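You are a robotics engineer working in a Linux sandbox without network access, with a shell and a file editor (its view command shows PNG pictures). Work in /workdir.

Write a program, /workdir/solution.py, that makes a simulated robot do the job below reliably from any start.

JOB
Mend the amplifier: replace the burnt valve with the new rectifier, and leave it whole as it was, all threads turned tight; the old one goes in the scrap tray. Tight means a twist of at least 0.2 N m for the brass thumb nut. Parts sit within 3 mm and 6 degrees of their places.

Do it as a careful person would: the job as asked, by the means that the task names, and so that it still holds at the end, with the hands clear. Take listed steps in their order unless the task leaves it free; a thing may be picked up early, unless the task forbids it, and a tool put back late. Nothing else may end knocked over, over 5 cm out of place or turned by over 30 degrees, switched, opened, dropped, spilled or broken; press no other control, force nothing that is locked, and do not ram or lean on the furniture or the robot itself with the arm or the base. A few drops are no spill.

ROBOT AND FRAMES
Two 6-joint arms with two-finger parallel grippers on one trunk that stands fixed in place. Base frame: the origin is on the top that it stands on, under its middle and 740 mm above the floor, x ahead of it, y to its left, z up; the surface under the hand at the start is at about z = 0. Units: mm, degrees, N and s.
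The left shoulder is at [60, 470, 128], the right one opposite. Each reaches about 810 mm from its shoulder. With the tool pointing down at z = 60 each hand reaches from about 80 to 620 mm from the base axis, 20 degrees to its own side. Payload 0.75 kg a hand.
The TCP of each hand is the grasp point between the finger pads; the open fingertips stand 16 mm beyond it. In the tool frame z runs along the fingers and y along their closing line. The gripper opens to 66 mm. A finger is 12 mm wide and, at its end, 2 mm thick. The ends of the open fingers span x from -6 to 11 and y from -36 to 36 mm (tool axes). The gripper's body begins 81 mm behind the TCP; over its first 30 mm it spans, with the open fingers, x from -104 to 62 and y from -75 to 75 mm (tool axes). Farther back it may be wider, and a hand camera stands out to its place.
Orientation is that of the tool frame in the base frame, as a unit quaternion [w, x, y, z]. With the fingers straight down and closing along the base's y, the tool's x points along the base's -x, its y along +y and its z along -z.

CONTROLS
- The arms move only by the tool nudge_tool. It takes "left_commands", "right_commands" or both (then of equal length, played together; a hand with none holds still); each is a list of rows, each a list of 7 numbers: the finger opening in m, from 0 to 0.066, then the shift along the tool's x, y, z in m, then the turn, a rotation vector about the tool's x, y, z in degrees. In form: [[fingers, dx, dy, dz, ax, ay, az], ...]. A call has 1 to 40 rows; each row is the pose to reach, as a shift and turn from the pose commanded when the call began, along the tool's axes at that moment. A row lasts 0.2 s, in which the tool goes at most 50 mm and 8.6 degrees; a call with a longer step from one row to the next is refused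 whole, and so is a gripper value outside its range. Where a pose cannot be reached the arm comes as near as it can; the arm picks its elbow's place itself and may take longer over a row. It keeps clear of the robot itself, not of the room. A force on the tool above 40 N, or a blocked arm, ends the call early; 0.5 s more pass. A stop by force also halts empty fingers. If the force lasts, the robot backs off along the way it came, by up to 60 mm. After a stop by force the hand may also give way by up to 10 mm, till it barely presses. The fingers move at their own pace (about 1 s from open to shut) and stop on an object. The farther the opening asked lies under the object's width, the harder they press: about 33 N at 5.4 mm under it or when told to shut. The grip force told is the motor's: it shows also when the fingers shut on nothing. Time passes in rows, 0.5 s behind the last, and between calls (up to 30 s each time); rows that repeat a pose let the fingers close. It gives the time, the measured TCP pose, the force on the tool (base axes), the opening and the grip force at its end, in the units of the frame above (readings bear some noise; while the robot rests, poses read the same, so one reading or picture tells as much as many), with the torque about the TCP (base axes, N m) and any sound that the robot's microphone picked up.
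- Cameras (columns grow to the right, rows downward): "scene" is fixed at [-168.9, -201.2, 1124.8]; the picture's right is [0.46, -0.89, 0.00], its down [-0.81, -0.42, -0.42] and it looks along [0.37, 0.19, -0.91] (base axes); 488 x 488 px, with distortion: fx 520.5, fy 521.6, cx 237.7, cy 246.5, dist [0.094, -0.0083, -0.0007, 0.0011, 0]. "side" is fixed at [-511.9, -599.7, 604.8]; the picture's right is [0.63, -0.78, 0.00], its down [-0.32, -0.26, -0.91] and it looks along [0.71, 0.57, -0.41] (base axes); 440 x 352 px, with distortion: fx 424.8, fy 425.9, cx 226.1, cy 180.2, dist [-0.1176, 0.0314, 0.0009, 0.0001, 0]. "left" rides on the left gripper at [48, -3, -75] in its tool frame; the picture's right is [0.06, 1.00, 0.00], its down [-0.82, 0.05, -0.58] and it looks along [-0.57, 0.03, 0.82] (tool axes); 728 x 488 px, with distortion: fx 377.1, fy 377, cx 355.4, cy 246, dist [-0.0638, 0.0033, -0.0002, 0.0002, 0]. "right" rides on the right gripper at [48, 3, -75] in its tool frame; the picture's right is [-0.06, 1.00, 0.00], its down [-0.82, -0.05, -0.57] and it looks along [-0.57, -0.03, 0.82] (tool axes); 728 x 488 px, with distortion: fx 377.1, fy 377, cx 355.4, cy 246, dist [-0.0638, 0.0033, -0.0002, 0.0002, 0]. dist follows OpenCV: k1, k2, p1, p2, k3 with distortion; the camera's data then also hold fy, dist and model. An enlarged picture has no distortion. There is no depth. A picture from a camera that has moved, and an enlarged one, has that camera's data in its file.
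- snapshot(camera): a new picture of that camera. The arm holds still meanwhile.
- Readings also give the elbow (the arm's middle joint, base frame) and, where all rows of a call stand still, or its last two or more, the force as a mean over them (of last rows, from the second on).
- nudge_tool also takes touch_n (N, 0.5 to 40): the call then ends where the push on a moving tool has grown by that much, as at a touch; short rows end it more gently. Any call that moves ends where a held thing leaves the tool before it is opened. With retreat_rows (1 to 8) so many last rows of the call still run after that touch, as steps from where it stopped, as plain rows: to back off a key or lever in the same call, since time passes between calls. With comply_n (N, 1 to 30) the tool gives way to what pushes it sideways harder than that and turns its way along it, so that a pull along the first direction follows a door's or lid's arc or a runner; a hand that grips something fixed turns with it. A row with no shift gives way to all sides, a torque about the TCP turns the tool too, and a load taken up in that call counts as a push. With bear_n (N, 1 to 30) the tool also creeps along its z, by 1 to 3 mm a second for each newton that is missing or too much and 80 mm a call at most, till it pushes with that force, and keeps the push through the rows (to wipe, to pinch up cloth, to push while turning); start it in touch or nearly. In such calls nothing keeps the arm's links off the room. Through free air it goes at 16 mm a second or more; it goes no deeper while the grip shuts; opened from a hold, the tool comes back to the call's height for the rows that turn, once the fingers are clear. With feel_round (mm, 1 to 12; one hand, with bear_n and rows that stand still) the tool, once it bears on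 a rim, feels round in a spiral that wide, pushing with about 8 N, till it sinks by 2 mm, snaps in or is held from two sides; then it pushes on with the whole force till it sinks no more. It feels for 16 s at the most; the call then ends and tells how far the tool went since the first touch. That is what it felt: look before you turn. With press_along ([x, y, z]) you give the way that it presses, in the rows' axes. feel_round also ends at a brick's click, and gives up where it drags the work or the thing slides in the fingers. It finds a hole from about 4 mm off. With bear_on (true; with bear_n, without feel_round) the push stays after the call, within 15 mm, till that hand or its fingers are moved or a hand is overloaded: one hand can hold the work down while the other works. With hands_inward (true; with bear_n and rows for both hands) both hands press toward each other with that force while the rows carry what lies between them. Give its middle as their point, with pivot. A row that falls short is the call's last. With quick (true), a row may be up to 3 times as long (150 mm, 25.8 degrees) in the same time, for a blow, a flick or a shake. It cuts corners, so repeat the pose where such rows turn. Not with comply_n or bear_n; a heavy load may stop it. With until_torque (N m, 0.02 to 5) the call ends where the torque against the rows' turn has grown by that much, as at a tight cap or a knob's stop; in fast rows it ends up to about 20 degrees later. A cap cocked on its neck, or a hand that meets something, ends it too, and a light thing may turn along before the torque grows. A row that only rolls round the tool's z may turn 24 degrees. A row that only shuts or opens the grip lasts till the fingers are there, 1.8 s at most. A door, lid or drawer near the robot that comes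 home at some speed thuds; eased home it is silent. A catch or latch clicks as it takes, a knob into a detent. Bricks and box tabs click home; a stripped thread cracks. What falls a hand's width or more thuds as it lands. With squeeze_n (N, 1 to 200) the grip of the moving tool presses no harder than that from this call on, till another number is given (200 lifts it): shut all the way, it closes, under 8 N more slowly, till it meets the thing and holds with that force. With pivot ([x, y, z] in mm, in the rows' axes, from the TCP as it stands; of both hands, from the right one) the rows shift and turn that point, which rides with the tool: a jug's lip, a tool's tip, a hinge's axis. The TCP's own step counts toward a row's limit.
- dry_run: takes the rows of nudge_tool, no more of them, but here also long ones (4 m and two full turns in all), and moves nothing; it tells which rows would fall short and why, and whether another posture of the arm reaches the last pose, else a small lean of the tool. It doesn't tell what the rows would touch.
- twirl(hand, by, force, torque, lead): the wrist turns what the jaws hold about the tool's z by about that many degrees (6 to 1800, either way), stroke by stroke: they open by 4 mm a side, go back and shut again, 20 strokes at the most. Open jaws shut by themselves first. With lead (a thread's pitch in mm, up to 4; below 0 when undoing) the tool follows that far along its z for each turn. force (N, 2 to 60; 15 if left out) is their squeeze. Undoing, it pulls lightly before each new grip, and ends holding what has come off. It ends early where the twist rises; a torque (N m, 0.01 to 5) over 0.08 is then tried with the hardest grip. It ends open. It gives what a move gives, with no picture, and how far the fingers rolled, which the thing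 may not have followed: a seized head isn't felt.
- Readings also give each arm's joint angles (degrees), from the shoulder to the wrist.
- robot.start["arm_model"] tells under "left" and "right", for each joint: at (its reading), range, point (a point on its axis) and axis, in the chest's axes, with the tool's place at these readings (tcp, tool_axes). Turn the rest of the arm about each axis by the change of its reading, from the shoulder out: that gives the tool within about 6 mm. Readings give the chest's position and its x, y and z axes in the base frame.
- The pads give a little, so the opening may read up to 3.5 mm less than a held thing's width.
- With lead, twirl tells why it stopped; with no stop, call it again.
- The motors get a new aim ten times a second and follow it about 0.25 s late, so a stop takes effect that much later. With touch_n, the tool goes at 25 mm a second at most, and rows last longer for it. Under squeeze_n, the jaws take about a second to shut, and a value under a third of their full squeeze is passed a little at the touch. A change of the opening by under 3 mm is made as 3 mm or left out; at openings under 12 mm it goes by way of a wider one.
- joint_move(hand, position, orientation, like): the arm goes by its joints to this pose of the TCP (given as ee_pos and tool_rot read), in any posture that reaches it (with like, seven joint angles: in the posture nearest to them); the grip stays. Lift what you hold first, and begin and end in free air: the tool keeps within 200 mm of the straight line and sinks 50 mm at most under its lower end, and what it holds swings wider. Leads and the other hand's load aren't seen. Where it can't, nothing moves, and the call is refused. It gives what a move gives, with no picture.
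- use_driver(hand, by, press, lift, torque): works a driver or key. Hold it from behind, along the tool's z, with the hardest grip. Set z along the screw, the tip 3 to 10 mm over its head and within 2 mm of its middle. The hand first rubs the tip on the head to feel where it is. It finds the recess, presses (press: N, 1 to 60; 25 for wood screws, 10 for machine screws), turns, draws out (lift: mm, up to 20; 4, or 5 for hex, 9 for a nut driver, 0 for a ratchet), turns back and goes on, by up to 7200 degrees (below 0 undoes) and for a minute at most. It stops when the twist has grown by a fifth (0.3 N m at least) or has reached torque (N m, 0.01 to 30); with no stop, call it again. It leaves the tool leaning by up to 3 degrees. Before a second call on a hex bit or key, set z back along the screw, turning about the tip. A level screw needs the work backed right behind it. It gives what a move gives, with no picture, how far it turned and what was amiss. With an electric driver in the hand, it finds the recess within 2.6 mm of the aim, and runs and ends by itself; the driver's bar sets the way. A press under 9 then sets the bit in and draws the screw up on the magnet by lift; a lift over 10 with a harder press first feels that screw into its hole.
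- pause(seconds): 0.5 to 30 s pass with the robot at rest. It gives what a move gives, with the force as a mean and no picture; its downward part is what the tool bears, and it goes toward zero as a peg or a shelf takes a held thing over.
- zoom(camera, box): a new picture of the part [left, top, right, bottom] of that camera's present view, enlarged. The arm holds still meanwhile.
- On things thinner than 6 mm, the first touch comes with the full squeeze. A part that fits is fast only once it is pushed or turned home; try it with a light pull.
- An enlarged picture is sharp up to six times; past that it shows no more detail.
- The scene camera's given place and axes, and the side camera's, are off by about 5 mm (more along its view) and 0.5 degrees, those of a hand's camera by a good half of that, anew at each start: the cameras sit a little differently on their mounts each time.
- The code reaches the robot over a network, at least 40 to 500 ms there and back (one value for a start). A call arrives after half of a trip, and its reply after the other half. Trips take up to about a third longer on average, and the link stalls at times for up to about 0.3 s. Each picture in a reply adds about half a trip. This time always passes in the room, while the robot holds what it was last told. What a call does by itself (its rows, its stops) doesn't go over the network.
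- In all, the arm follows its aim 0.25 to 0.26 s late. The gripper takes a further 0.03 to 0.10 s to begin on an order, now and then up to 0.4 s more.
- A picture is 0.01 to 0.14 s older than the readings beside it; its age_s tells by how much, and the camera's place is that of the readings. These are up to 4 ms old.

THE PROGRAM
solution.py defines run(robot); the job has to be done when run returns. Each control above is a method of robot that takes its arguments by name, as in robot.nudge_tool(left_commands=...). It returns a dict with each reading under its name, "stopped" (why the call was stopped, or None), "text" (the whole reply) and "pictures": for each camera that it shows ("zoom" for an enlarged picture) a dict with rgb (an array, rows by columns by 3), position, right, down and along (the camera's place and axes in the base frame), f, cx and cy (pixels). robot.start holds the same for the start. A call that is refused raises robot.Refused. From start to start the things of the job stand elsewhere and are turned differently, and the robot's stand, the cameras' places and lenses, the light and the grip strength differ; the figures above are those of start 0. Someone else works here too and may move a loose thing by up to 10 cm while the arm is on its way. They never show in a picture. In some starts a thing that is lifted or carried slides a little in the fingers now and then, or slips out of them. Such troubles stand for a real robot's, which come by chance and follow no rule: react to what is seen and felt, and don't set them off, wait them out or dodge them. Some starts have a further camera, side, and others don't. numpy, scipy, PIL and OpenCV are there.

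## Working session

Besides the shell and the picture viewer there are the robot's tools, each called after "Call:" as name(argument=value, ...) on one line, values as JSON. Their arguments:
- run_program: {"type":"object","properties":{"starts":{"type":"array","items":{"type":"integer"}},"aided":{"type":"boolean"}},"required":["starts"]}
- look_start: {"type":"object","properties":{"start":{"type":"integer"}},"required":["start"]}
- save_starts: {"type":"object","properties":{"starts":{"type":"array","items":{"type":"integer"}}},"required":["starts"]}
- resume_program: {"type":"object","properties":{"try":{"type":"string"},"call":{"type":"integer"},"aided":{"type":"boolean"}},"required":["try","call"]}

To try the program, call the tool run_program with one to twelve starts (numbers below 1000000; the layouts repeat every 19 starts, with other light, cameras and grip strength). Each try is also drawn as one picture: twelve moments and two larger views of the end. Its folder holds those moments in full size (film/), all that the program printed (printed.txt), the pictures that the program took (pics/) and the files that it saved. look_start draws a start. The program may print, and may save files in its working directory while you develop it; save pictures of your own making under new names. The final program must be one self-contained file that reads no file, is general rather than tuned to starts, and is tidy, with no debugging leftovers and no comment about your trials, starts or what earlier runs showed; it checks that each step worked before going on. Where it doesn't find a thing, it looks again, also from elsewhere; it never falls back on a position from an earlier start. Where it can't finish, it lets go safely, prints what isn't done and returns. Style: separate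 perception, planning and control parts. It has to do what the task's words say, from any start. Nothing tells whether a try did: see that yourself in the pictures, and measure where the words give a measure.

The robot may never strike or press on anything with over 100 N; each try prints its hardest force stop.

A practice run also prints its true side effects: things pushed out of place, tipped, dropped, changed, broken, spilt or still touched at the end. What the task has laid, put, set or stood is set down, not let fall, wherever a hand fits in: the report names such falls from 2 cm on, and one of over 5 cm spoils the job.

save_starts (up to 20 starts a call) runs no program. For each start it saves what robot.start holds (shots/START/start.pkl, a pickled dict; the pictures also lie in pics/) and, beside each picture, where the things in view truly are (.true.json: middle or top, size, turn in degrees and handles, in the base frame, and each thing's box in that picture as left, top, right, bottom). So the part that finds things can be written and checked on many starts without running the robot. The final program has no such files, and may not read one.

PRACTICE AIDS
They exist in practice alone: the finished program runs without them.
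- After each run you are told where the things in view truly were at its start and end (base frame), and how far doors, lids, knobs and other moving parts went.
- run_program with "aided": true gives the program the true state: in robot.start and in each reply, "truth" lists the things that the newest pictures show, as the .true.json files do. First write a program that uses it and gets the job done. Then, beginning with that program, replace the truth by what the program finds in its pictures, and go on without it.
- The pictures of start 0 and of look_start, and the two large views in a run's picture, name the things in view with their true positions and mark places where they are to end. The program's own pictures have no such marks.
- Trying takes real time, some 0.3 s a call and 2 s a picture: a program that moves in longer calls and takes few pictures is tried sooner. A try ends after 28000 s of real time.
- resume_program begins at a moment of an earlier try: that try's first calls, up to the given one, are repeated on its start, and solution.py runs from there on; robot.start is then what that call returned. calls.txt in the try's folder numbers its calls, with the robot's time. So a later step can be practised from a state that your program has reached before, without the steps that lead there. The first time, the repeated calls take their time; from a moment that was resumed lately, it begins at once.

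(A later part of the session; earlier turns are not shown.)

View /workdir/w/a.png

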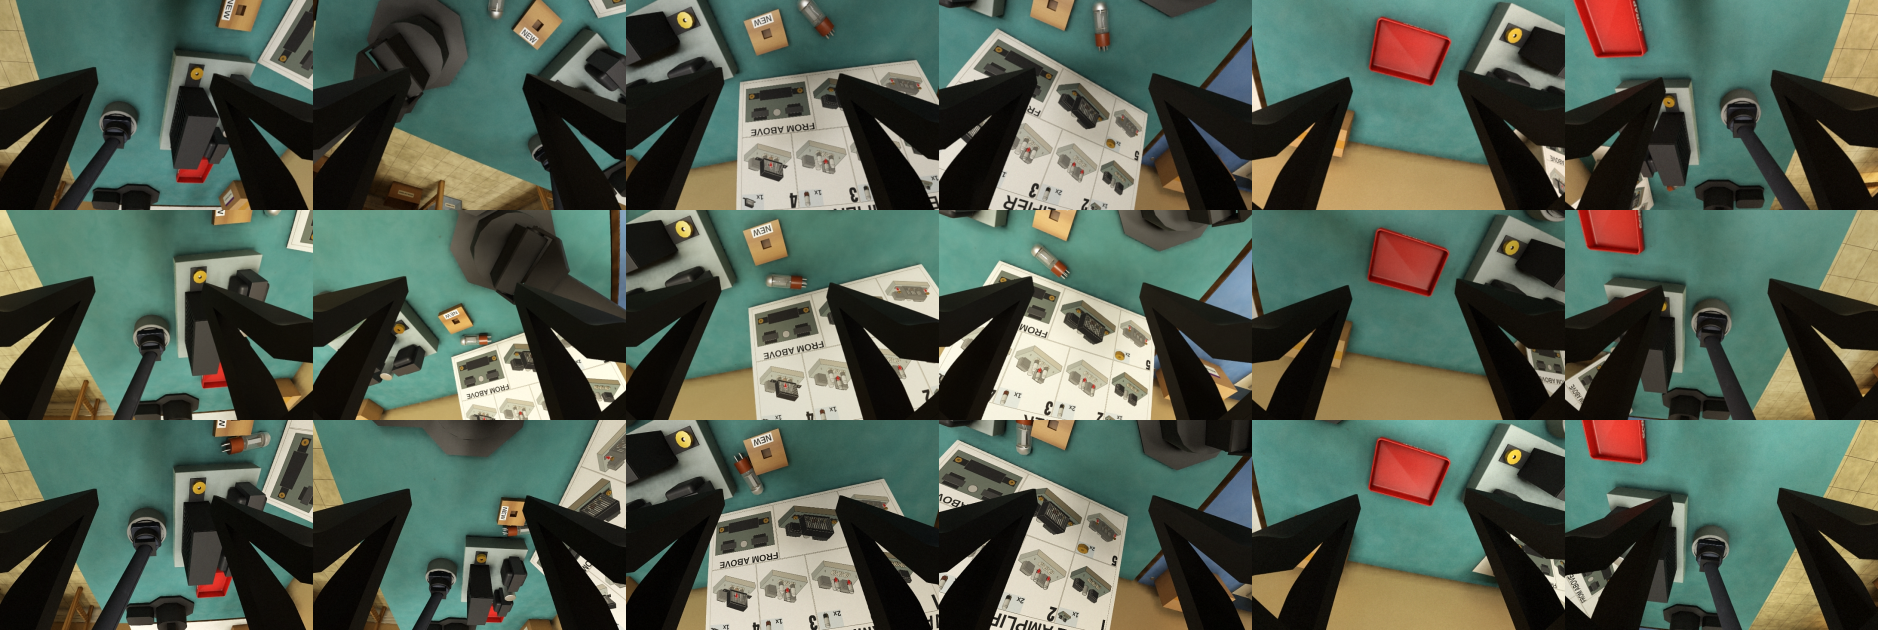

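```bash
cd /workdir; ls; ls src w; wc -l src/*
```

```text
pics
runs
shots
solution.py
src
start0
w
src:
00_head.py
10_vision.py
20_models.py
30_find.py
35_plan.py
36_grips.py
40_arm.py

w:
a.png
b1.pkl
build.py
bundle.py
cam.py
dev.py
e.py
err.pkl
fing.py
lib.py
lib0.py
m1.png
m2.png
m3.png
mont.py
mounts.npy
plot.py
s1.pkl
s10.pkl
s11.pkl
s12.pkl
s13.pkl
s14.pkl
s15.pkl
s16.pkl
s2.pkl
s3.pkl
s5.pkl
s6.pkl
s7.pkl
s8.pkl
s9.pkl
steps.py
t.py
trk.py
  110 src/00_head.py
  296 src/10_vision.py
  110 src/20_models.py
   37 src/30_find.py
  167 src/35_plan.py
   98 src/36_grips.py
  263 src/40_arm.py
 1081 total
```

```bash
cd /workdir; cat src/00_head.py src/10_vision.py
```

```text
"""Replace the burnt rectifier valve of an amplifier with two soft, loosely calibrated arms.

Units are mm, degrees, N and N m.  Poses are 4 x 4 matrices.  Unless said otherwise they
are given in the bench frame: it is fixed to the amplifier, with its origin on the mat
under the middle socket, x toward the transformers, y along the valves and z up.
"""
import copy
import itertools

import cv2
import numpy as np
from scipy.spatial.transform import Rotation


class Trouble(Exception):
    """A step that could not be done."""


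# ======================================================================================
# Geometry
# ======================================================================================

EX, EY, EZ = np.eye(3)


def unit(v):
    v = np.asarray(v, float)
    return v / (np.linalg.norm(v, axis=-1, keepdims=True) + 1e-12)


def turn(vector):
    """The rotation matrix of a rotation vector."""
    return cv2.Rodrigues(np.radians(np.asarray(vector, float)))[0]


def turn_vector(matrix):
    return np.degrees(Rotation.from_matrix(matrix).as_rotvec())


def pose(place=(0, 0, 0), axes=None):
    T = np.eye(4)
    T[:3, 3] = place
    if axes is not None:
        T[:3, :3] = axes
    return T


def step(x):
    """The pose of a shift and a rotation vector."""
    return pose(x[:3], turn(x[3:6]))


def step_of(T):
    return np.r_[T[:3, 3], turn_vector(T[:3, :3])]


def inverse(T):
    return pose(-T[:3, :3].T @ T[:3, 3], T[:3, :3].T)


def carry(T, points):
    return np.asarray(points, float) @ T[:3, :3].T + T[:3, 3]


def shifted(T, by):
    return pose(by) @ T


def spin(angle):
    return pose(axes=turn([0, 0, angle]))


def difference(goal, now):
    """Shift and turn from one pose to another, along the axes they are given in."""
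    return np.r_[goal[:3, 3] - now[:3, 3], turn_vector(goal[:3, :3] @ now[:3, :3].T)]


def blend(a, b, share):
    d = difference(b, a) * share
    return pose(a[:3, 3] + d[:3], turn(d[3:]) @ a[:3, :3])


def heading(angle):
    return np.array([np.cos(np.radians(angle)), np.sin(np.radians(angle)), 0.0])


def bearing(v):
    return float(np.degrees(np.arctan2(v[1], v[0])))


def wrap(angle, period=360.0):
    return (angle + period / 2) % period - period / 2


def angle_between(a, b):
    return float(np.degrees(np.arccos(np.clip(unit(a) @ unit(b), -1, 1))))


def angle_about(axis, a, b):
    """The turn about an axis that takes the direction a nearest to b."""
    return float(np.degrees(np.arctan2(axis @ np.cross(a, b), a @ b - (a @ axis) * (b @ axis))))


def hand_pose(place, facing, lean=0.0):
    """Fingers down and the hand camera looking toward the bearing `facing`.

    With a positive lean the fingertips point ahead, along that bearing.
    """
    return pose(place, turn([0, 0, facing]) @ turn([0, 180 - lean, 0]))


# ======================================================================================
# Perception: cameras and the fit of edge models to pictures
# ======================================================================================

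class View:
    """A picture with its lens and its camera's pose; `blind` masks what hides the scene."""

    def __init__(self, picture):
        self.image = np.asarray(picture["rgb"], np.float32)
        self.height, self.width = self.image.shape[:2]
        u, _, v = np.linalg.svd(np.array([picture[k] for k in ("right", "down", "along")], float).T)
        self.pose = pose(picture["position"], u @ v)
        self.focal = np.array([picture["f"], picture.get("fy") or picture["f"]], float)
        self.centre = np.array([picture["cx"], picture["cy"]], float)
        dist = picture.get("dist")
        self.dist = np.zeros(5) if dist is None else np.asarray(dist, float)
        self.blind = np.zeros((self.height, self.width), bool)

    @property
    def eye(self):
        return self.pose[:3, 3]

    def at(self, new_pose):
        view = copy.copy(self)
        view.pose = new_pose
        return view

    def depth(self, points):
        return (np.asarray(points, float) - self.eye) @ self.pose[:3, 2]

    def pixels(self, points):
        d = (np.asarray(points, float) - self.eye) @ self.pose[:3, :3]
        z = np.maximum(d[..., 2], 1.0)
        x, y = d[..., 0] / z, d[..., 1] / z
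        k1, k2, p1, p2 = self.dist[:4]
        r2 = np.minimum(x * x + y * y, 2.0)
        gain = 1 + k1 * r2 + k2 * r2 * r2
        bent = np.stack([x * gain + 2 * p1 * x * y + p2 * (r2 + 2 * x * x),
                         y * gain + 2 * p2 * x * y + p1 * (r2 + 2 * y * y)], -1)
        return bent * self.focal + self.centre

    def rays(self, pixels):
        flat = (np.asarray(pixels, float) - self.centre) / self.focal
        flat = cv2.undistortPoints(flat.reshape(-1, 1, 2), np.eye(3), self.dist).reshape(flat.shape)
        return unit(np.concatenate([flat, np.ones(flat.shape[:-1] + (1,))], -1) @ self.pose[:3, :3].T)

    def on_level(self, pixels, z):
        """Where the rays of these pixels meet the level z."""
        rays = self.rays(pixels)
        return self.eye + rays * ((z - self.eye[2]) / np.minimum(rays[..., 2], -1e-3))[..., None]

    def shows(self, points, margin=4):
        u = self.pixels(points)
        inside = ((u[..., 0] > margin) & (u[..., 0] < self.width - 1 - margin) & (u[..., 1] > margin)
                  & (u[..., 1] < self.height - 1 - margin) & (self.depth(points) > 20))
        column = np.clip(u[..., 0], 0, self.width - 1).astype(int)
        row = np.clip(u[..., 1], 0, self.height - 1).astype(int)
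        return inside & ~self.blind[row, column]

    def outline(self, points, grow=0):
        """A mask of the convex hull of these points in the picture."""
        mask = np.zeros((self.height, self.width), np.uint8)
        hull = cv2.convexHull(np.clip(self.pixels(points), -2e4, 2e4).astype(np.int32))
        cv2.fillConvexPoly(mask, hull, 1)
        if grow:
            cv2.polylines(mask, [hull], True, 1, 2 * int(grow) + 1)
        return mask > 0

    def hide(self, points, grow=4):
        self.blind = self.blind | self.outline(points, grow)

    def colours(self, points):
        return sample(self.image, self.pixels(points))


def sample(image, pixels):
    flat = np.asarray(pixels, np.float32).reshape(-1, 2)
    count = len(flat)
    flat = np.vstack([flat, np.zeros((-count % 1024, 2), np.float32)]).reshape(-1, 1024, 2)
    values = cv2.remap(image, flat, None, cv2.INTER_LINEAR, borderMode=cv2.BORDER_REPLICATE)
    return values.reshape((-1,) + image.shape[2:])[:count].reshape(np.shape(pixels)[:-1] + image.shape[2:])


# An edge model is an array with a row for each sample: its point, the edge's direction, the
# outward normal and a polarity (1: darker inside, -1: lighter inside, 0: either).

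def edge_rows(points, along, outward, polarity):
    points = np.asarray(points, float)
    return np.c_[points, np.broadcast_to(along, points.shape), np.broadcast_to(outward, points.shape),
                 np.full(len(points), float(polarity))]


def line_edges(a, b, outward, polarity, count):
    a, b = np.asarray(a, float), np.asarray(b, float)
    shares = (np.arange(count)[:, None] + 0.5) / count
    return edge_rows(a + shares * (b - a), unit(b - a), outward, polarity)


def ring_edges(centre, radius, polarity=0, count=24):
    out = np.array([heading(a) for a in np.arange(count) * 360.0 / count])
    return edge_rows(np.asarray(centre, float) + radius * out, np.cross(EZ, out), out, polarity)


def flank_edges(centre, radius, z0, z1, eye, polarity=0, count=8):
    """The two outlines of an upright cylinder."""
    centre = np.array([centre[0], centre[1], 0.0])
    toward = (eye - centre) * [1, 1, 0]
    spread = np.degrees(np.arccos(min(radius / (np.linalg.norm(toward) + 1e-9), 1.0)))
    rows = []
    for sign in (-1, 1):
        out = heading(bearing(toward) + sign * spread)
        foot = centre + radius * out
        rows.append(line_edges(foot + z0 * EZ, foot + z1 * EZ, out, polarity, count))
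    return np.vstack(rows)


def box_edges(box, eye, polarity=0, rounding=0.0, spacing=4.0, creases=False):
    """The outline of a box as seen from `eye`, and its near edges if `creases`."""
    corners = np.array(box, float)
    rows = [np.zeros((0, 10))]
    for axis in range(3):
        a, b = [i for i in range(3) if i != axis]
        length = corners[1, axis] - corners[0, axis] - 2 * rounding - 2
        count = int(length / spacing)
        for side_a, side_b in ((0, 0), (0, 1), (1, 0), (1, 1)):
            na, nb = np.eye(3)[a] * (2 * side_a - 1), np.eye(3)[b] * (2 * side_b - 1)
            start = np.zeros(3)
            start[[axis, a, b]] = corners[0, axis] + rounding + 1, corners[side_a, a], corners[side_b, b]
            facing = int((eye - start) @ na > 0) + int((eye - start) @ nb > 0)
            if count < 1 or facing == 0 or (facing == 2 and not creases):
                continue
            out = unit(na + nb if facing == 2 else np.cross(np.eye(3)[axis], eye - start))
            out *= np.sign(out @ (na + nb))
            if nb[2] >= 0:
                start += rounding * (out - na - nb)
            rows.append(line_edges(start, start + length * np.eye(3)[axis], out, polarity * (facing == 1), count))
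    return np.vstack(rows)


def behind(points, eye, boxes, margin=0.8):
    """Which points are hidden from the eye by one of the boxes."""
    hidden = np.zeros(len(points), bool)
    sight = eye - points
    sight = np.where(abs(sight) < 1e-9, 1e-9, sight)
    for low, high in boxes:
        t0, t1 = (np.add(low, margin) - points) / sight, (np.subtract(high, margin) - points) / sight
        enter, leave = np.minimum(t0, t1).max(1), np.maximum(t0, t1).min(1)
        hidden |= (enter < leave) & (leave > 0) & (enter < 1)
    return hidden


def edge_normals(view, rows):
    """The pixels of edge samples, and their outward normals in the picture."""
    pixels = view.pixels(rows[:, :3])
    along = unit(view.pixels(rows[:, :3] + 0.1 * rows[:, 3:6]) - pixels)
    normals = np.c_[along[:, 1], -along[:, 0]]
    outward = view.pixels(rows[:, :3] + 0.1 * rows[:, 6:9]) - pixels
    return pixels, normals * np.where((outward * normals).sum(1) < 0, -1, 1)[:, None]


def seen_edges(view, model, T):
    """The samples of a model at pose T that a view shows, with their pixels and normals."""
    local = view.at(inverse(T) @ view.pose)
    rows, boxes = model(local.eye)
    rows = rows[local.shows(rows[:, :3]) & ~behind(rows[:, :3], local.eye, boxes)]
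    return (rows,) + edge_normals(local, rows)


def nearest_edges(image, pixels, normals, polarity, reach):
    """How far along each normal the likeliest edge lies, and a weight for its contrast."""
    offsets = np.arange(-reach - 1, reach + 1.01)
    along = np.c_[-normals[:, 1], normals[:, 0]]
    line = pixels[:, None] + offsets[None, :, None] * normals[:, None]
    profile = sum(sample(image, line + k * along[:, None]) for k in (-1.5, 0, 1.5)) / 3
    slope, offsets = (profile[:, 2:] - profile[:, :-2]) / 2, offsets[1:-1]
    size = np.where(polarity[:, None] * slope.mean(2) < 0, 0, np.sqrt((slope ** 2).mean(2)))
    contrast = size / np.sqrt(profile[:, 1:-1].mean(2) + 12)
    peak = np.zeros(size.shape, bool)
    peak[:, 1:-1] = (size[:, 1:-1] >= size[:, :-2]) & (size[:, 1:-1] > size[:, 2:])
    merit = peak * np.minimum(contrast, 1 + 0.2 * contrast) * np.exp(-0.5 * (offsets / (0.8 * reach)) ** 2)
    n, i = np.arange(len(pixels)), merit.argmax(1).clip(1, len(offsets) - 2)
    before, top, after = size[n, i - 1], size[n, i], size[n, i + 1]
    fine = np.clip(0.5 * (before - after) / np.minimum(before - 2 * top + after, -1e-6), -0.5, 0.5)
    return offsets[i] + fine, peak[n, i] * np.clip((contrast[n, i] - 0.15) / 0.4, 0, 1)


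class Fit:
    """Parameters that lay a model on pictures; `support` is the share of samples on an edge."""

    def __init__(self, x, cov, support=0.0, count=0):
        self.x, self.cov, self.support, self.count = x, cov, support, count

    def good(self, support=0.55, count=25):
        return self.support >= support and self.count >= count


def fit_edges(views, model, place, spread, reaches, start=None):
    """Find x so that the model at the pose place(x) lies on the edges of the views.

    `spread` holds the standard deviations (or the covariance) of x about zero, and
    `reaches` how many pixels far each round looks.
    """
    spread = np.asarray(spread, float)
    prior = np.linalg.inv(spread) if spread.ndim == 2 else np.diag(spread ** -2.0)
    x = np.zeros(len(prior)) if start is None else np.array(start, float)
    for reach in reaches:
        found = []
        for view in views:
            rows, pixels, normals = seen_edges(view, model, place(x))
            if len(rows):
                offsets, weights = nearest_edges(view.image, pixels, normals, rows[:, 9], reach)
                found.append((view, rows[:, :3], pixels + offsets[:, None] * normals, normals, weights))
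        if not found:
            return Fit(x, np.linalg.inv(prior))

        def misses(x):
            T = place(x)
            return np.concatenate([((goal - view.pixels(carry(T, points))) * normals).sum(1)
                                   for view, points, goal, normals, _ in found])

        weights, scale = np.concatenate([f[4] for f in found]), max(0.5, reach / 5)
        for _ in range(3):
            miss = misses(x)
            slopes = np.stack([(miss - misses(x + 0.01 * e)) / 0.01 for e in np.eye(len(x))], 1)
            w = weights / (scale ** 2 + miss ** 2) / 4
            normal = slopes.T @ (slopes * w[:, None]) + prior
            x = x + np.linalg.solve(normal, slopes.T @ (w * miss) - prior @ x)
    on_edge = (abs(misses(x)) < max(1.0, reaches[-1] / 3)) & (weights > 0.3)
    return Fit(x, np.linalg.inv(normal), float(on_edge.mean()), int(on_edge.sum()))


class Slopes:
    """Smoothed colour gradients of a view, to score many placements of a model at once."""

    def __init__(self, view, blur):
        self.view = view
        smooth = cv2.GaussianBlur(np.sqrt(view.image + 8), (0, 0), blur) * (blur / 2.5)
        self.gx, self.gy = cv2.Sobel(smooth, -1, 1, 0) / 8, cv2.Sobel(smooth, -1, 0, 1) / 8
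        for g in (self.gx, self.gy):
            g[view.blind] = 0
            g[[0, -1]] = 0
            g[:, [0, -1]] = 0

    def score(self, pixels, normals, polarity):
        column = np.clip(pixels[..., 0] + 0.5, 0, self.view.width - 1).astype(int)
        row = np.clip(pixels[..., 1] + 0.5, 0, self.view.height - 1).astype(int)
        gx, gy = self.gx[row, column], self.gy[row, column]
        nx, ny = normals[:, 0, None].astype(np.float32), normals[:, 1, None].astype(np.float32)
        across, along = gx * nx + gy * ny, gx * ny - gy * nx
        size = np.sqrt((across ** 2).mean(-1)) * (across.mean(-1) * polarity >= 0)
        return np.clip((size - 2 * np.sqrt((along ** 2).mean(-1))) / 0.15, 0, 1).mean(-1)


def search_camera_turn(view, model, span=10.0, roll=8.0):
    """The turn of a camera, about its own axes, that best lays a model on its picture."""
    rows, _, normals = seen_edges(view, model, np.eye(4))
    if len(rows) < 20:
        return np.zeros(3)
    every = len(rows) // 200 + 1
    rows, normals = rows[::every], normals[::every]
    slopes, local = Slopes(view, 2.5), view.at(np.eye(4))
    points = carry(inverse(view.pose), rows[:, :3])
    tilts = np.arange(-span, span + 0.01, np.degrees(4 / view.focal[0]))
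    best = (-1.0, np.zeros(3))
    for twist in np.arange(-roll, roll + 0.01, 2.0):
        turns = np.array([(a, b, twist) for a in tilts for b in tilts])
        moved = points @ Rotation.from_rotvec(np.radians(turns)).as_matrix()
        scores = slopes.score(local.pixels(moved), normals, rows[:, 9])
        if scores.max() > best[0]:
            best = (scores.max(), turns[scores.argmax()])
    return best[1]



def search_places(views, model, middle, span, yaws, spacing):
    """Poses of a model on the level of `middle` that suit the views, the likeliest first."""
    ticks = [np.arange(-half, half + 0.01, spacing) for half in span]
    shifts = np.stack(np.meshgrid(*ticks, [0.0], indexing="ij"), -1).reshape(-1, 3) + middle
    cells = np.round((shifts - middle) / 160).astype(int) @ [1, 100, 0]
    scores = np.zeros((len(yaws), len(shifts)))
    for view in views:
        slopes = Slopes(view, np.clip(0.6 * spacing * view.focal[0] / np.linalg.norm(view.eye - middle), 1, 8))
        for (i, yaw), cell in itertools.product(enumerate(yaws), np.unique(cells)):
            near = shifts[cells == cell]
            local = view.at(inverse(pose(near.mean(0)) @ spin(yaw)) @ view.pose)
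            rows, boxes = model(local.eye)
            rows = rows[~behind(rows[:, :3], local.eye, boxes)]
            rows = rows[::len(rows) // 120 + 1]
            normals = edge_normals(local, rows)[1]
            points = carry(spin(yaw), rows[:, :3]) + near[:, None]
            scores[i, cells == cell] += slopes.score(view.pixels(points), normals, rows[:, 9])
    while scores.max() > 0:
        i, j = np.unravel_index(scores.argmax(), scores.shape)
        yield pose(shifts[j]) @ spin(yaws[i])
        scores[np.ix_(abs(yaws - yaws[i]) < 15, np.linalg.norm(shifts - shifts[j], axis=1) < 4 * spacing)] = 0
```

```bash
cd /workdir; cat src/20_models.py src/30_find.py
```

```text
# ======================================================================================
# Perception: the shapes of the things
# ======================================================================================

DECK_Z = 50.0
STUD_Y = 112.0
NUT_RADIUS, NUT_HEIGHT, NUT_SEAT_Z = 13.0, 13.0, 53.0
CHASSIS = ((-45, -140, 8), (125, 140, DECK_Z))
CAGE = ((-26.8, -74.7, DECK_Z), (26.8, 74.7, 156))
FLANGES = [((-16, -126.8, DECK_Z), (16, -74.7, 53)), ((-16, 74.7, DECK_Z), (16, 126.8, 53))]
CORES = [((78.2, -112.8, DECK_Z), (105.9, -37.1, 112)), ((78.2, 37.1, DECK_Z), (105.9, 112.8, 112))]
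BELLS = [((66, -107, 49), (119, -43, 107)), ((66, 43, 49), (119, 107, 107))]
CAPACITOR = ((79, -16, DECK_Z), (111, 16, 108))
SOCKET_Y, SOCKET_Z = 46.0, 64.0
SOCKETS = [((-16, y - 16, DECK_Z), (16, y + 16, SOCKET_Z)) for y in (-SOCKET_Y, 0, SOCKET_Y)]

# A valve's frame has its origin between the pin tips, z toward the dome and its stripe at -x.
PIN_LENGTH, BASE_TOP, SHOULDER, VALVE_LENGTH = 12.0, 36.3, 80.0, 94.0
BASE_RADIUS, GLASS_RADIUS = 14.9, 14.1
SEATED = pose((0, 0, SOCKET_Z - PIN_LENGTH))


def box_corners(box):
    return np.array([(x, y, z) for x in (box[0][0], box[1][0]) for y in (box[0][1], box[1][1])
                     for z in (box[0][2], box[1][2])], float)


def cage_model(eye):
    rows = [box_edges(CAGE, eye, 1, spacing=3)]
    for flange in FLANGES:
        edges = box_edges(flange, eye, 1, spacing=2)
        rows.append(edges[abs(edges[:, 1]) > CAGE[1][1] + 1])
    return np.vstack(rows), [CAGE] + FLANGES


def nut_model(eye):
    """A thumb nut whose underside lies at the origin: its top's rim and its bore."""
    top = NUT_HEIGHT * EZ
    return np.vstack([ring_edges(top, NUT_RADIUS - 0.35, 0, 48), ring_edges(top, 3.2, 1, 24)]), []


def base_model(eye):
    """A valve's base: its flanks, and its two rims as far as they show."""
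    rows = [flank_edges((0, 0), BASE_RADIUS, PIN_LENGTH + 1, BASE_TOP - 1, eye, 0, 12)]
    for z in (PIN_LENGTH, BASE_TOP):
        rim = ring_edges((0, 0, z), BASE_RADIUS, 0, 60)
        rows.append(rim[(rim[:, 6:9] * unit(eye - rim[:, :3])).sum(1) > 0.05])
    return np.vstack(rows), []


def valve_model(eye):
    """A valve's base, the flanks of its glass and the outline of its dome."""
    middle = SHOULDER * EZ
    sight = unit(eye - middle)
    near = GLASS_RADIUS / np.linalg.norm(eye - middle)
    side = unit(np.cross(sight, EZ))
    around = np.array([turn(sight * angle) @ side for angle in range(0, 360, 10)])
    out = around * np.sqrt(max(1 - near ** 2, 0)) + near * sight
    dome = edge_rows(middle + GLASS_RADIUS * out, np.cross(sight, around), out, 0)
    glass = flank_edges((0, 0), GLASS_RADIUS, BASE_TOP + 4, SHOULDER, eye, 0, 14)
    return np.vstack([base_model(eye)[0], glass, dome[out[:, 2] > 0]]), []


class Amplifier:
    """The amplifier with the parts that are on it at present."""

    def __init__(self):
        self.caged = True
        self.nuts = {1: NUT_SEAT_Z, -1: NUT_SEAT_Z}
        self.valves = {-1, 0, 1}

    def __call__(self, eye):
        rows = [box_edges(CHASSIS, eye, 0, 2.0, 5.0, True), ring_edges((95, 0, 109.6), 16.4)]
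        rows += [box_edges(core, eye, 1) for core in CORES]
        boxes = [((-44, -139, 0), (124, 139, 49.5)), CAPACITOR] + CORES + BELLS
        if self.caged:
            edges, solids = cage_model(eye)
            rows.append(edges)
            boxes += solids
        else:
            rows += [box_edges(socket, eye, 0, 0.0, 2.0, True) for socket in SOCKETS]
            boxes += SOCKETS + [((-14, k * SOCKET_Y - 14, SOCKET_Z), (14, k * SOCKET_Y + 14, 143)) for k in self.valves]
        for end, z in self.nuts.items():
            boxes.append(((-13, end * STUD_Y - 13, z), (13, end * STUD_Y + 13, z + NUT_HEIGHT)))
        return np.vstack(rows), boxes


def finger_model(opening):
    """The outlines of both fingers that a hand camera sees, in the tool frame."""
    rows = []
    for sign in (-1, 1):
        def at(x, y, z):
            return np.array([x, sign * (y + opening / 2), z])
        inward = -sign * EY
        rows += [line_edges(at(8.4, 0, 16), at(0.6, -0.08, 16), inward, 1, 8),
                 line_edges(at(-1.4, 0.05, 14.8), at(-21.6, 5.7, -40), inward, 1, 25),
                 line_edges(at(9.6, 0.1, 15.3), at(16.5, 15.9, -20), EX, 1, 20)]
    rows = np.vstack(rows)
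    return lambda eye: (rows, [])


def finger_hulls(opening):
    blade = [(10.5, 0, 16), (-1, 0, 16), (-1, 2, 16), (10, 2, 16), (-22, 5, -40), (-21, 24, -40),
             (21, 24, -40), (23, 2, -42)]
    root = [(23, 2, -42), (33, 2, -53), (35, 28, -56), (21, 24, -40), (-22, 5, -40), (-27, 6, -56),
            (-27, 28, -56), (20, 2, -62), (20, 28, -62)]
    return [(np.array(part, float) + [0, opening / 2, 0]) * [1, sign, 1]
            for part in (blade, root) for sign in (-1, 1)]



# ======================================================================================
# Perception: finding the things
# ======================================================================================

def stripe_bearing(view, valve):
    """The bearing, in the valve's frame, of the yellow stripe on its base; None if it does not show."""
    local = view.at(inverse(valve) @ view.pose)
    angles = bearing(local.eye) + np.arange(-68.0, 68.1)
    around = np.array([heading(a) for a in angles]) * (BASE_RADIUS + 0.3)
    points = around[:, None] + np.linspace(PIN_LENGTH + 5, BASE_TOP - 5, 12)[:, None] * EZ
    if local.shows(points).mean() < 0.9:
        return None
    red, green, blue = np.moveaxis(local.colours(points), -1, 0)
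    yellow = np.median((np.minimum(red, green) - blue) / (red + green + blue + 10), axis=1)
    yellow -= np.median(yellow)
    peak = yellow.argmax()
    band = np.flatnonzero((yellow > yellow[peak] / 2) & (abs(np.arange(len(angles)) - peak) < 22))
    if yellow[peak] < 0.08 or not 6 <= len(band) <= 30 or band[0] == 0 or band[-1] == len(angles) - 1:
        return None
    return float(wrap(angles[band].mean()))


def find_amplifier(views):
    """The bench frame in the base frame, as fixed cameras show it; None if they do not."""
    amplifier, found = Amplifier(), []
    for view in views:
        guesses = search_places([view], amplifier, np.array([220.0, 0, 0]), (200, 240), np.arange(-40.0, 41, 5), 8)
        for guess in itertools.islice(guesses, 4):
            fit = fit_edges([view], amplifier, lambda x: guess @ step(x), [15, 15, 3, 0.5, 0.5, 4], (6, 4, 3, 2))
            if fit.good(0.62, 200):
                found.append(step_of(guess @ step(fit.x)))
                break
    if not found:
        return None
    return step(np.mean(found, 0) * [1, 1, 0, 0, 0, 1])
```

```bash
cd /workdir; cat src/35_plan.py src/36_grips.py
```

```text
# ======================================================================================
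# Planning: postures, clearance and ways
# ======================================================================================

JOINTS = [0, 1, 3, 4, 5, 6]


class Chain:
    """The kinematics that the robot reports for an arm, in the base frame."""

    def __init__(self, model, chest):
        self.chest = chest
        self.zero = np.array(model["at"], float)[JOINTS]
        self.limits = np.array(model["range"], float)[JOINTS]
        self.axes = unit(np.array(model["axis"], float)[JOINTS])
        self.points = np.array(model["point"], float)[JOINTS]
        u, _, v = np.linalg.svd(np.array(model["tool_axes"], float).T)
        self.tool = pose(model["tcp"], u @ v)

    def frames(self, q):
        """The tool's pose, and each joint's axis and a point on it."""
        T, axes, points = self.chest, [], []
        for axis, point, angle in zip(self.axes, self.points, q - self.zero):
            axes.append(T[:3, :3] @ axis)
            points.append(T[:3, :3] @ point + T[:3, 3])
            R = turn(axis * angle)
            T = T @ pose(point - R @ point, R)
        return T @ self.tool, np.array(axes), np.array(points)

    def forward(self, q):
        return self.frames(q)[0]

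    def motion(self, q):
        """The tool's pose, and its shift and turn for a degree of each joint."""
        T, axes, points = self.frames(q)
        return T, np.vstack([np.radians(np.cross(axes, T[:3, 3] - points)).T, axes.T])

    def solve(self, goal):
        """The joint angles, elbow up, that reach the goal, or None."""
        axes, (shoulder, elbow, wrist) = self.axes, self.points[[1, 2, 4]]
        local = inverse(self.chest) @ goal
        upper, fore = elbow - shoulder, wrist - elbow
        reach = carry(local @ inverse(self.tool), wrist) - shoulder
        bend = (reach @ reach - upper @ upper - fore @ fore) / (2 * np.linalg.norm(upper) * np.linalg.norm(fore))
        if abs(bend) >= 1:
            return None
        d = np.zeros(6)
        d[0] = angle_about(axes[0], wrist - shoulder, reach)
        d[2] = np.degrees(np.arccos(bend)) - angle_between(upper, fore)
        d[1] = angle_about(axes[1], upper + turn(axes[2] * d[2]) @ fore, turn(-axes[0] * d[0]) @ reach)
        rest = (turn(axes[0] * d[0]) @ turn(axes[1] * d[1]) @ turn(axes[2] * d[2])).T @ local[:3, :3]
        d[3] = angle_about(axes[3], self.tool[:3, 2], rest[:, 2])
        d[4] = angle_between(fore, rest[:, 2]) - angle_between(fore, self.tool[:3, 2])
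        rest = (turn(axes[3] * d[3]) @ turn(axes[4] * d[4])).T @ rest
        d[5] = angle_about(axes[5], self.tool[:3, 0], rest[:, 0])
        T, J = self.motion(self.zero + d)
        return wrap(self.zero + d + np.linalg.solve(J.T @ J + 1e-3 * np.eye(6), J.T @ difference(goal, T)))

    def room(self, q):
        """How many degrees the posture is from a joint's stop, a straight elbow or a straight wrist."""
        if q is None:
            return -1.0
        return min((q - self.limits[:, 0]).min() - 1, (self.limits[:, 1] - q).min() - 1, q[2] - 20, q[4] - 10,
                   120 - abs(q[3]))


def box_points(box, spacing=20.0):
    """Points all over the faces of a box."""
    ticks = [np.linspace(a, b, int(np.ceil((b - a) / spacing)) + 1) for a, b in zip(*box)]
    points = np.stack(np.meshgrid(*ticks, indexing="ij"), -1).reshape(-1, 3)
    return points[((points == box[0]) | (points == box[1])).any(1)]


HAND_BODY = np.vstack([box_points(box) for box in (
    ((-30, -75, -111), (30, 75, -81)), ((-104, -23, -135), (-55, 23, -81)), ((34, -15, -95), (62, 15, -62)))])


def hand_points(opening):
    """Points on the hand in the tool frame."""
    tips = np.vstack(finger_hulls(opening)[:2]).reshape(2, 8, 3)
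    blades = [tips[:, :4] + share * (tips[:, [7, 4, 5, 6]] - tips[:, :4]) for share in (0.25, 0.5, 0.75)]
    return np.vstack([HAND_BODY, np.reshape(blades, (-1, 3))] + finger_hulls(opening))


class Room:
    """What stands on the bench, by name: a pose, boxes in that frame and a sideways rounding."""

    def __init__(self):
        self.things = {}

    def put(self, name, T, boxes, radius=0.0):
        boxes = np.array(boxes, float)
        self.things[name] = (inverse(T), boxes.mean(1), (boxes[:, 1] - boxes[:, 0]) / 2, radius)

    def take(self, name):
        self.things.pop(name, None)

    def distances(self, points, skip=()):
        """How far each point is from the nearest thing."""
        nearest = np.full(len(points), 1e3)
        for name, (back, middles, halves, radius) in self.things.items():
            if name not in skip:
                gaps = np.maximum(abs(carry(back, points)[:, None] - middles) - halves, 0)
                sideways = np.maximum(np.hypot(gaps[..., 0], gaps[..., 1]) - radius, 0)
                nearest = np.minimum(nearest, np.hypot(sideways, gaps[..., 2]).min(1))
        return nearest


def clearance(arm, q, room, points, skip=(), floor=True):
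    """How far the arm, with these points in its tool frame, is from the things and the mat."""
    T, joints = arm.true_pose(q), arm.joint_places(q)
    body = carry(T, points)
    links = np.vstack([np.linspace(joints[2], joints[4], 8), np.linspace(joints[4], carry(T, (0, 0, -125)), 3)])
    gap = min(room.distances(body, skip).min(), room.distances(links, skip).min() - 35, links[:, 2].min() - 35)
    return min(gap, body[:, 2].min() if floor else carry(T, HAND_BODY)[:, 2].min())


def joint_line(arm, first, last, pace=40.0, swing=7.5):
    """Postures, a row apart, on the straight line between two postures."""
    poses = [arm.chain.forward(q) for q in np.linspace(first, last, 7)]
    steps = np.array([difference(a, b) for a, b in zip(poses, poses[1:])])
    count = 6 * max(np.linalg.norm(steps[:, :3], axis=1).max() / pace, np.linalg.norm(steps[:, 3:], axis=1).max() / swing)
    return list(np.linspace(first, last, int(count) + 2)[1:])


def find_way(arm, goal, room, points, margin=25.0):
    """A path of postures to the goal that keeps clear of everything, or None."""
    start, last = arm.pose, arm.joints_for(goal)
    if arm.chain.room(last) < 0 or clearance(arm, last, room, points) <= 0:
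        return None
    ends = [(T[:3, 3], clearance(arm, q, room, points) - 2) for T, q in ((start, arm.q), (goal, last))]

    def clear(q):
        place = arm.true_pose(q)[:3, 3]
        need = min([margin] + [gap + 0.15 * np.linalg.norm(place - end) for end, gap in ends])
        return clearance(arm, q, room, points) >= need

    def raised(T, by, aside=(0, 0)):
        """The pose lifted; where that is out of reach, leaning outward as well."""
        outward = np.cross(unit((T[:3, 3] - arm.shoulder) * [1, 1, 0]), EZ)
        for lean in (0, 10, 20, 35):
            q = arm.joints_for(pose(T[:3, 3] + np.r_[aside, by], turn(outward * lean) @ T[:3, :3]))
            if arm.chain.room(q) >= 0:
                return q
        return None

    def detours():
        yield []
        for rise in (30, 60, 100, 150, 200):
            level = max(start[2, 3], goal[2, 3]) + rise - 30
            yield [raised(start, rise), raised(goal, rise)]
            yield [raised(start, max(level - start[2, 3], 5)), raised(goal, max(level - goal[2, 3], 5))]
        chance = np.random.default_rng(0)
        for k in range(300):
            first, third = (raised(T, chance.uniform(10, 120), chance.normal(size=2) * 40) for T in (start, goal))
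            middle = (arm.q + last) / 2 + chance.normal(size=6) * [20, 15, 20, 20, 20, 30] - [0, 10, 10, 0, 0, 0]
            yield [first, middle, third] if k % 2 else [first, third]

    for vias in detours():
        if all(arm.chain.room(q) >= 0 for q in vias):
            stops = [arm.q] + vias + [last]
            path = [q for a, b in zip(stops, stops[1:]) for q in joint_line(arm, a, b)]
            if all(clear(q) and clear((q + p) / 2) for q, p in zip(path, [arm.q] + path)):
                return path
    return None


# ======================================================================================
# Planning: grips and places
# ======================================================================================

VALVE_POINTS = box_points(((-11, -11, 0), (11, 11, VALVE_LENGTH)), 24)
VALVE_GRIP = 72.0  # how far above the pin tips an upright valve is held


def backed(T, by):
    """The hand pose drawn back along the fingers."""
    return T @ pose((0, 0, -by))


def ease(arm, poses, room, points, skip=(), floor=True, enough=15.0):
    """How well the arm can take all these poses: above zero where it can."""
    postures = [arm.joints_for(T) for T in poses]
    joint_room = min(map(arm.chain.room, postures))
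    if joint_room < 2:
        return -1.0
    gap = min(clearance(arm, q, room, points, skip, floor) for q in postures)
    return -1.0 if gap < 0.5 else float(np.sqrt(min(joint_room / 12, 1) * min(gap / enough, 1)))


def best_of(options, rate):
    """The option whose rating, less its cost, is highest; options are (cost, option) pairs."""
    best, merit = None, -np.inf
    for cost, option in sorted(options, key=lambda pair: pair[0]):
        if 1 - cost <= merit:
            break
        rating = rate(option)
        if rating > 0 and rating - cost > merit:
            best, merit = option, rating - cost
    return best


def lying_grips(valve, leans):
    """Hand poses and openings that take a lying valve by its glass, the fingers leaning toward the pins."""
    axis = valve[:3, 2]
    up = unit(EZ - axis * axis[2])
    for (rank, lean), side, along, roll, opening in itertools.product(
            enumerate(leans), (1, -1), (66, 74, 56, 46), (0, 7, -7), (42, 35)):
        top = turn(axis * roll) @ up
        z = -turn(np.cross(top, axis) * lean) @ top
        y = side * np.cross(top, axis)
        T = pose(carry(valve, along * EZ), np.c_[np.cross(y, z), y, z])
        tips = carry(T, [(x, k * opening / 2, 16) for x in (-6, 11) for k in (-1, 1)])
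        T = backed(T, (1.5 - tips[:, 2].min()) / -z[2])
        cost = 0.06 * rank + 0.01 * abs(along - 68) + 0.03 * abs(roll) + 0.03 * (42 - opening)
        yield cost, (T, opening)


def mat_spots(room, middle, reach, free, spacing=25.0):
    """Places on the mat within `reach` of a point that are at least `free` from every known thing."""
    ticks = np.arange(-reach, reach + 1, spacing)
    spots = np.array([(middle[0] + x, middle[1] + y, 0.0) for x in ticks for y in ticks if np.hypot(x, y) <= reach])
    return spots[room.distances(spots + 5 * EZ) >= free]


def upright_places(arm, room, held):
    """Poses of the valve, standing on its pins, for a hand that holds it aslant."""
    fingers = bearing(inverse(held)[:3, 2])
    for spot in mat_spots(room, arm.shoulder, 460, 50):
        out = spot - arm.shoulder
        for swing in (0, 20, -20, 40, -40):
            cost = 0.002 * abs(np.linalg.norm(out[:2]) - 370) + 0.004 * abs(swing) + 0.001 * np.linalg.norm(spot)
            yield cost, pose(spot) @ spin(bearing(out) + swing - fingers)


def socket_grips(arm):
    """Hand poses at the valve in the middle socket; leaning only helps along the arm's reach."""
    for facing, lean in itertools.product(range(-180, 180, 15), (0, 6, 12, 18, 24)):
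        yield abs(facing) / 400 + lean / 40, hand_pose(carry(SEATED, VALVE_GRIP * EZ), facing, lean)


def look_poses(arm, point, distance, facing=None):
    """Hand poses whose camera has the point at that distance, clear of the fingers in its picture."""
    facing = bearing(point - arm.shoulder) if facing is None else facing
    target = arm.mount[:3, 3] + distance * unit([-0.3, 0, 1])
    for swing, lean in itertools.product((0, 30, -30, 60, -60, 90, -90, 135, -135), (0, 12, -12, 25, 40)):
        T = hand_pose((0, 0, 0), facing + swing, lean)
        yield abs(swing) / 300 + abs(lean) / 100, shifted(T, point - carry(T, target))


def robot_room(arms):
    """A room that holds the robot's own fixed parts."""
    room = Room()
    for arm in arms:
        base = arm.base(arm.errors)
        foot = base @ pose(carry(arm.chain.chest, arm.chain.points[0]) * [1, 1, 0])
        room.put(arm.side + " plate", foot, [((0, 0, 0), (0, 0, 18))], 110)
        room.put(arm.side + " drum", foot, [((0, 0, 0), (0, 0, 175))], 72)
        room.put(arm.side + " box", foot, [((-205, -60, 0), (0, 60, 60))])
    middle = blend(*[arm.base(arm.errors) for arm in arms], 0.5)
    room.put("mast foot", middle, [((0, 0, 0), (0, 0, 100))], 50)
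    room.put("mast", middle @ pose((0, 0, 90), turn([0, -16, 0])), [((0, 0, 0), (0, 0, 700))], 25)
    return room
```

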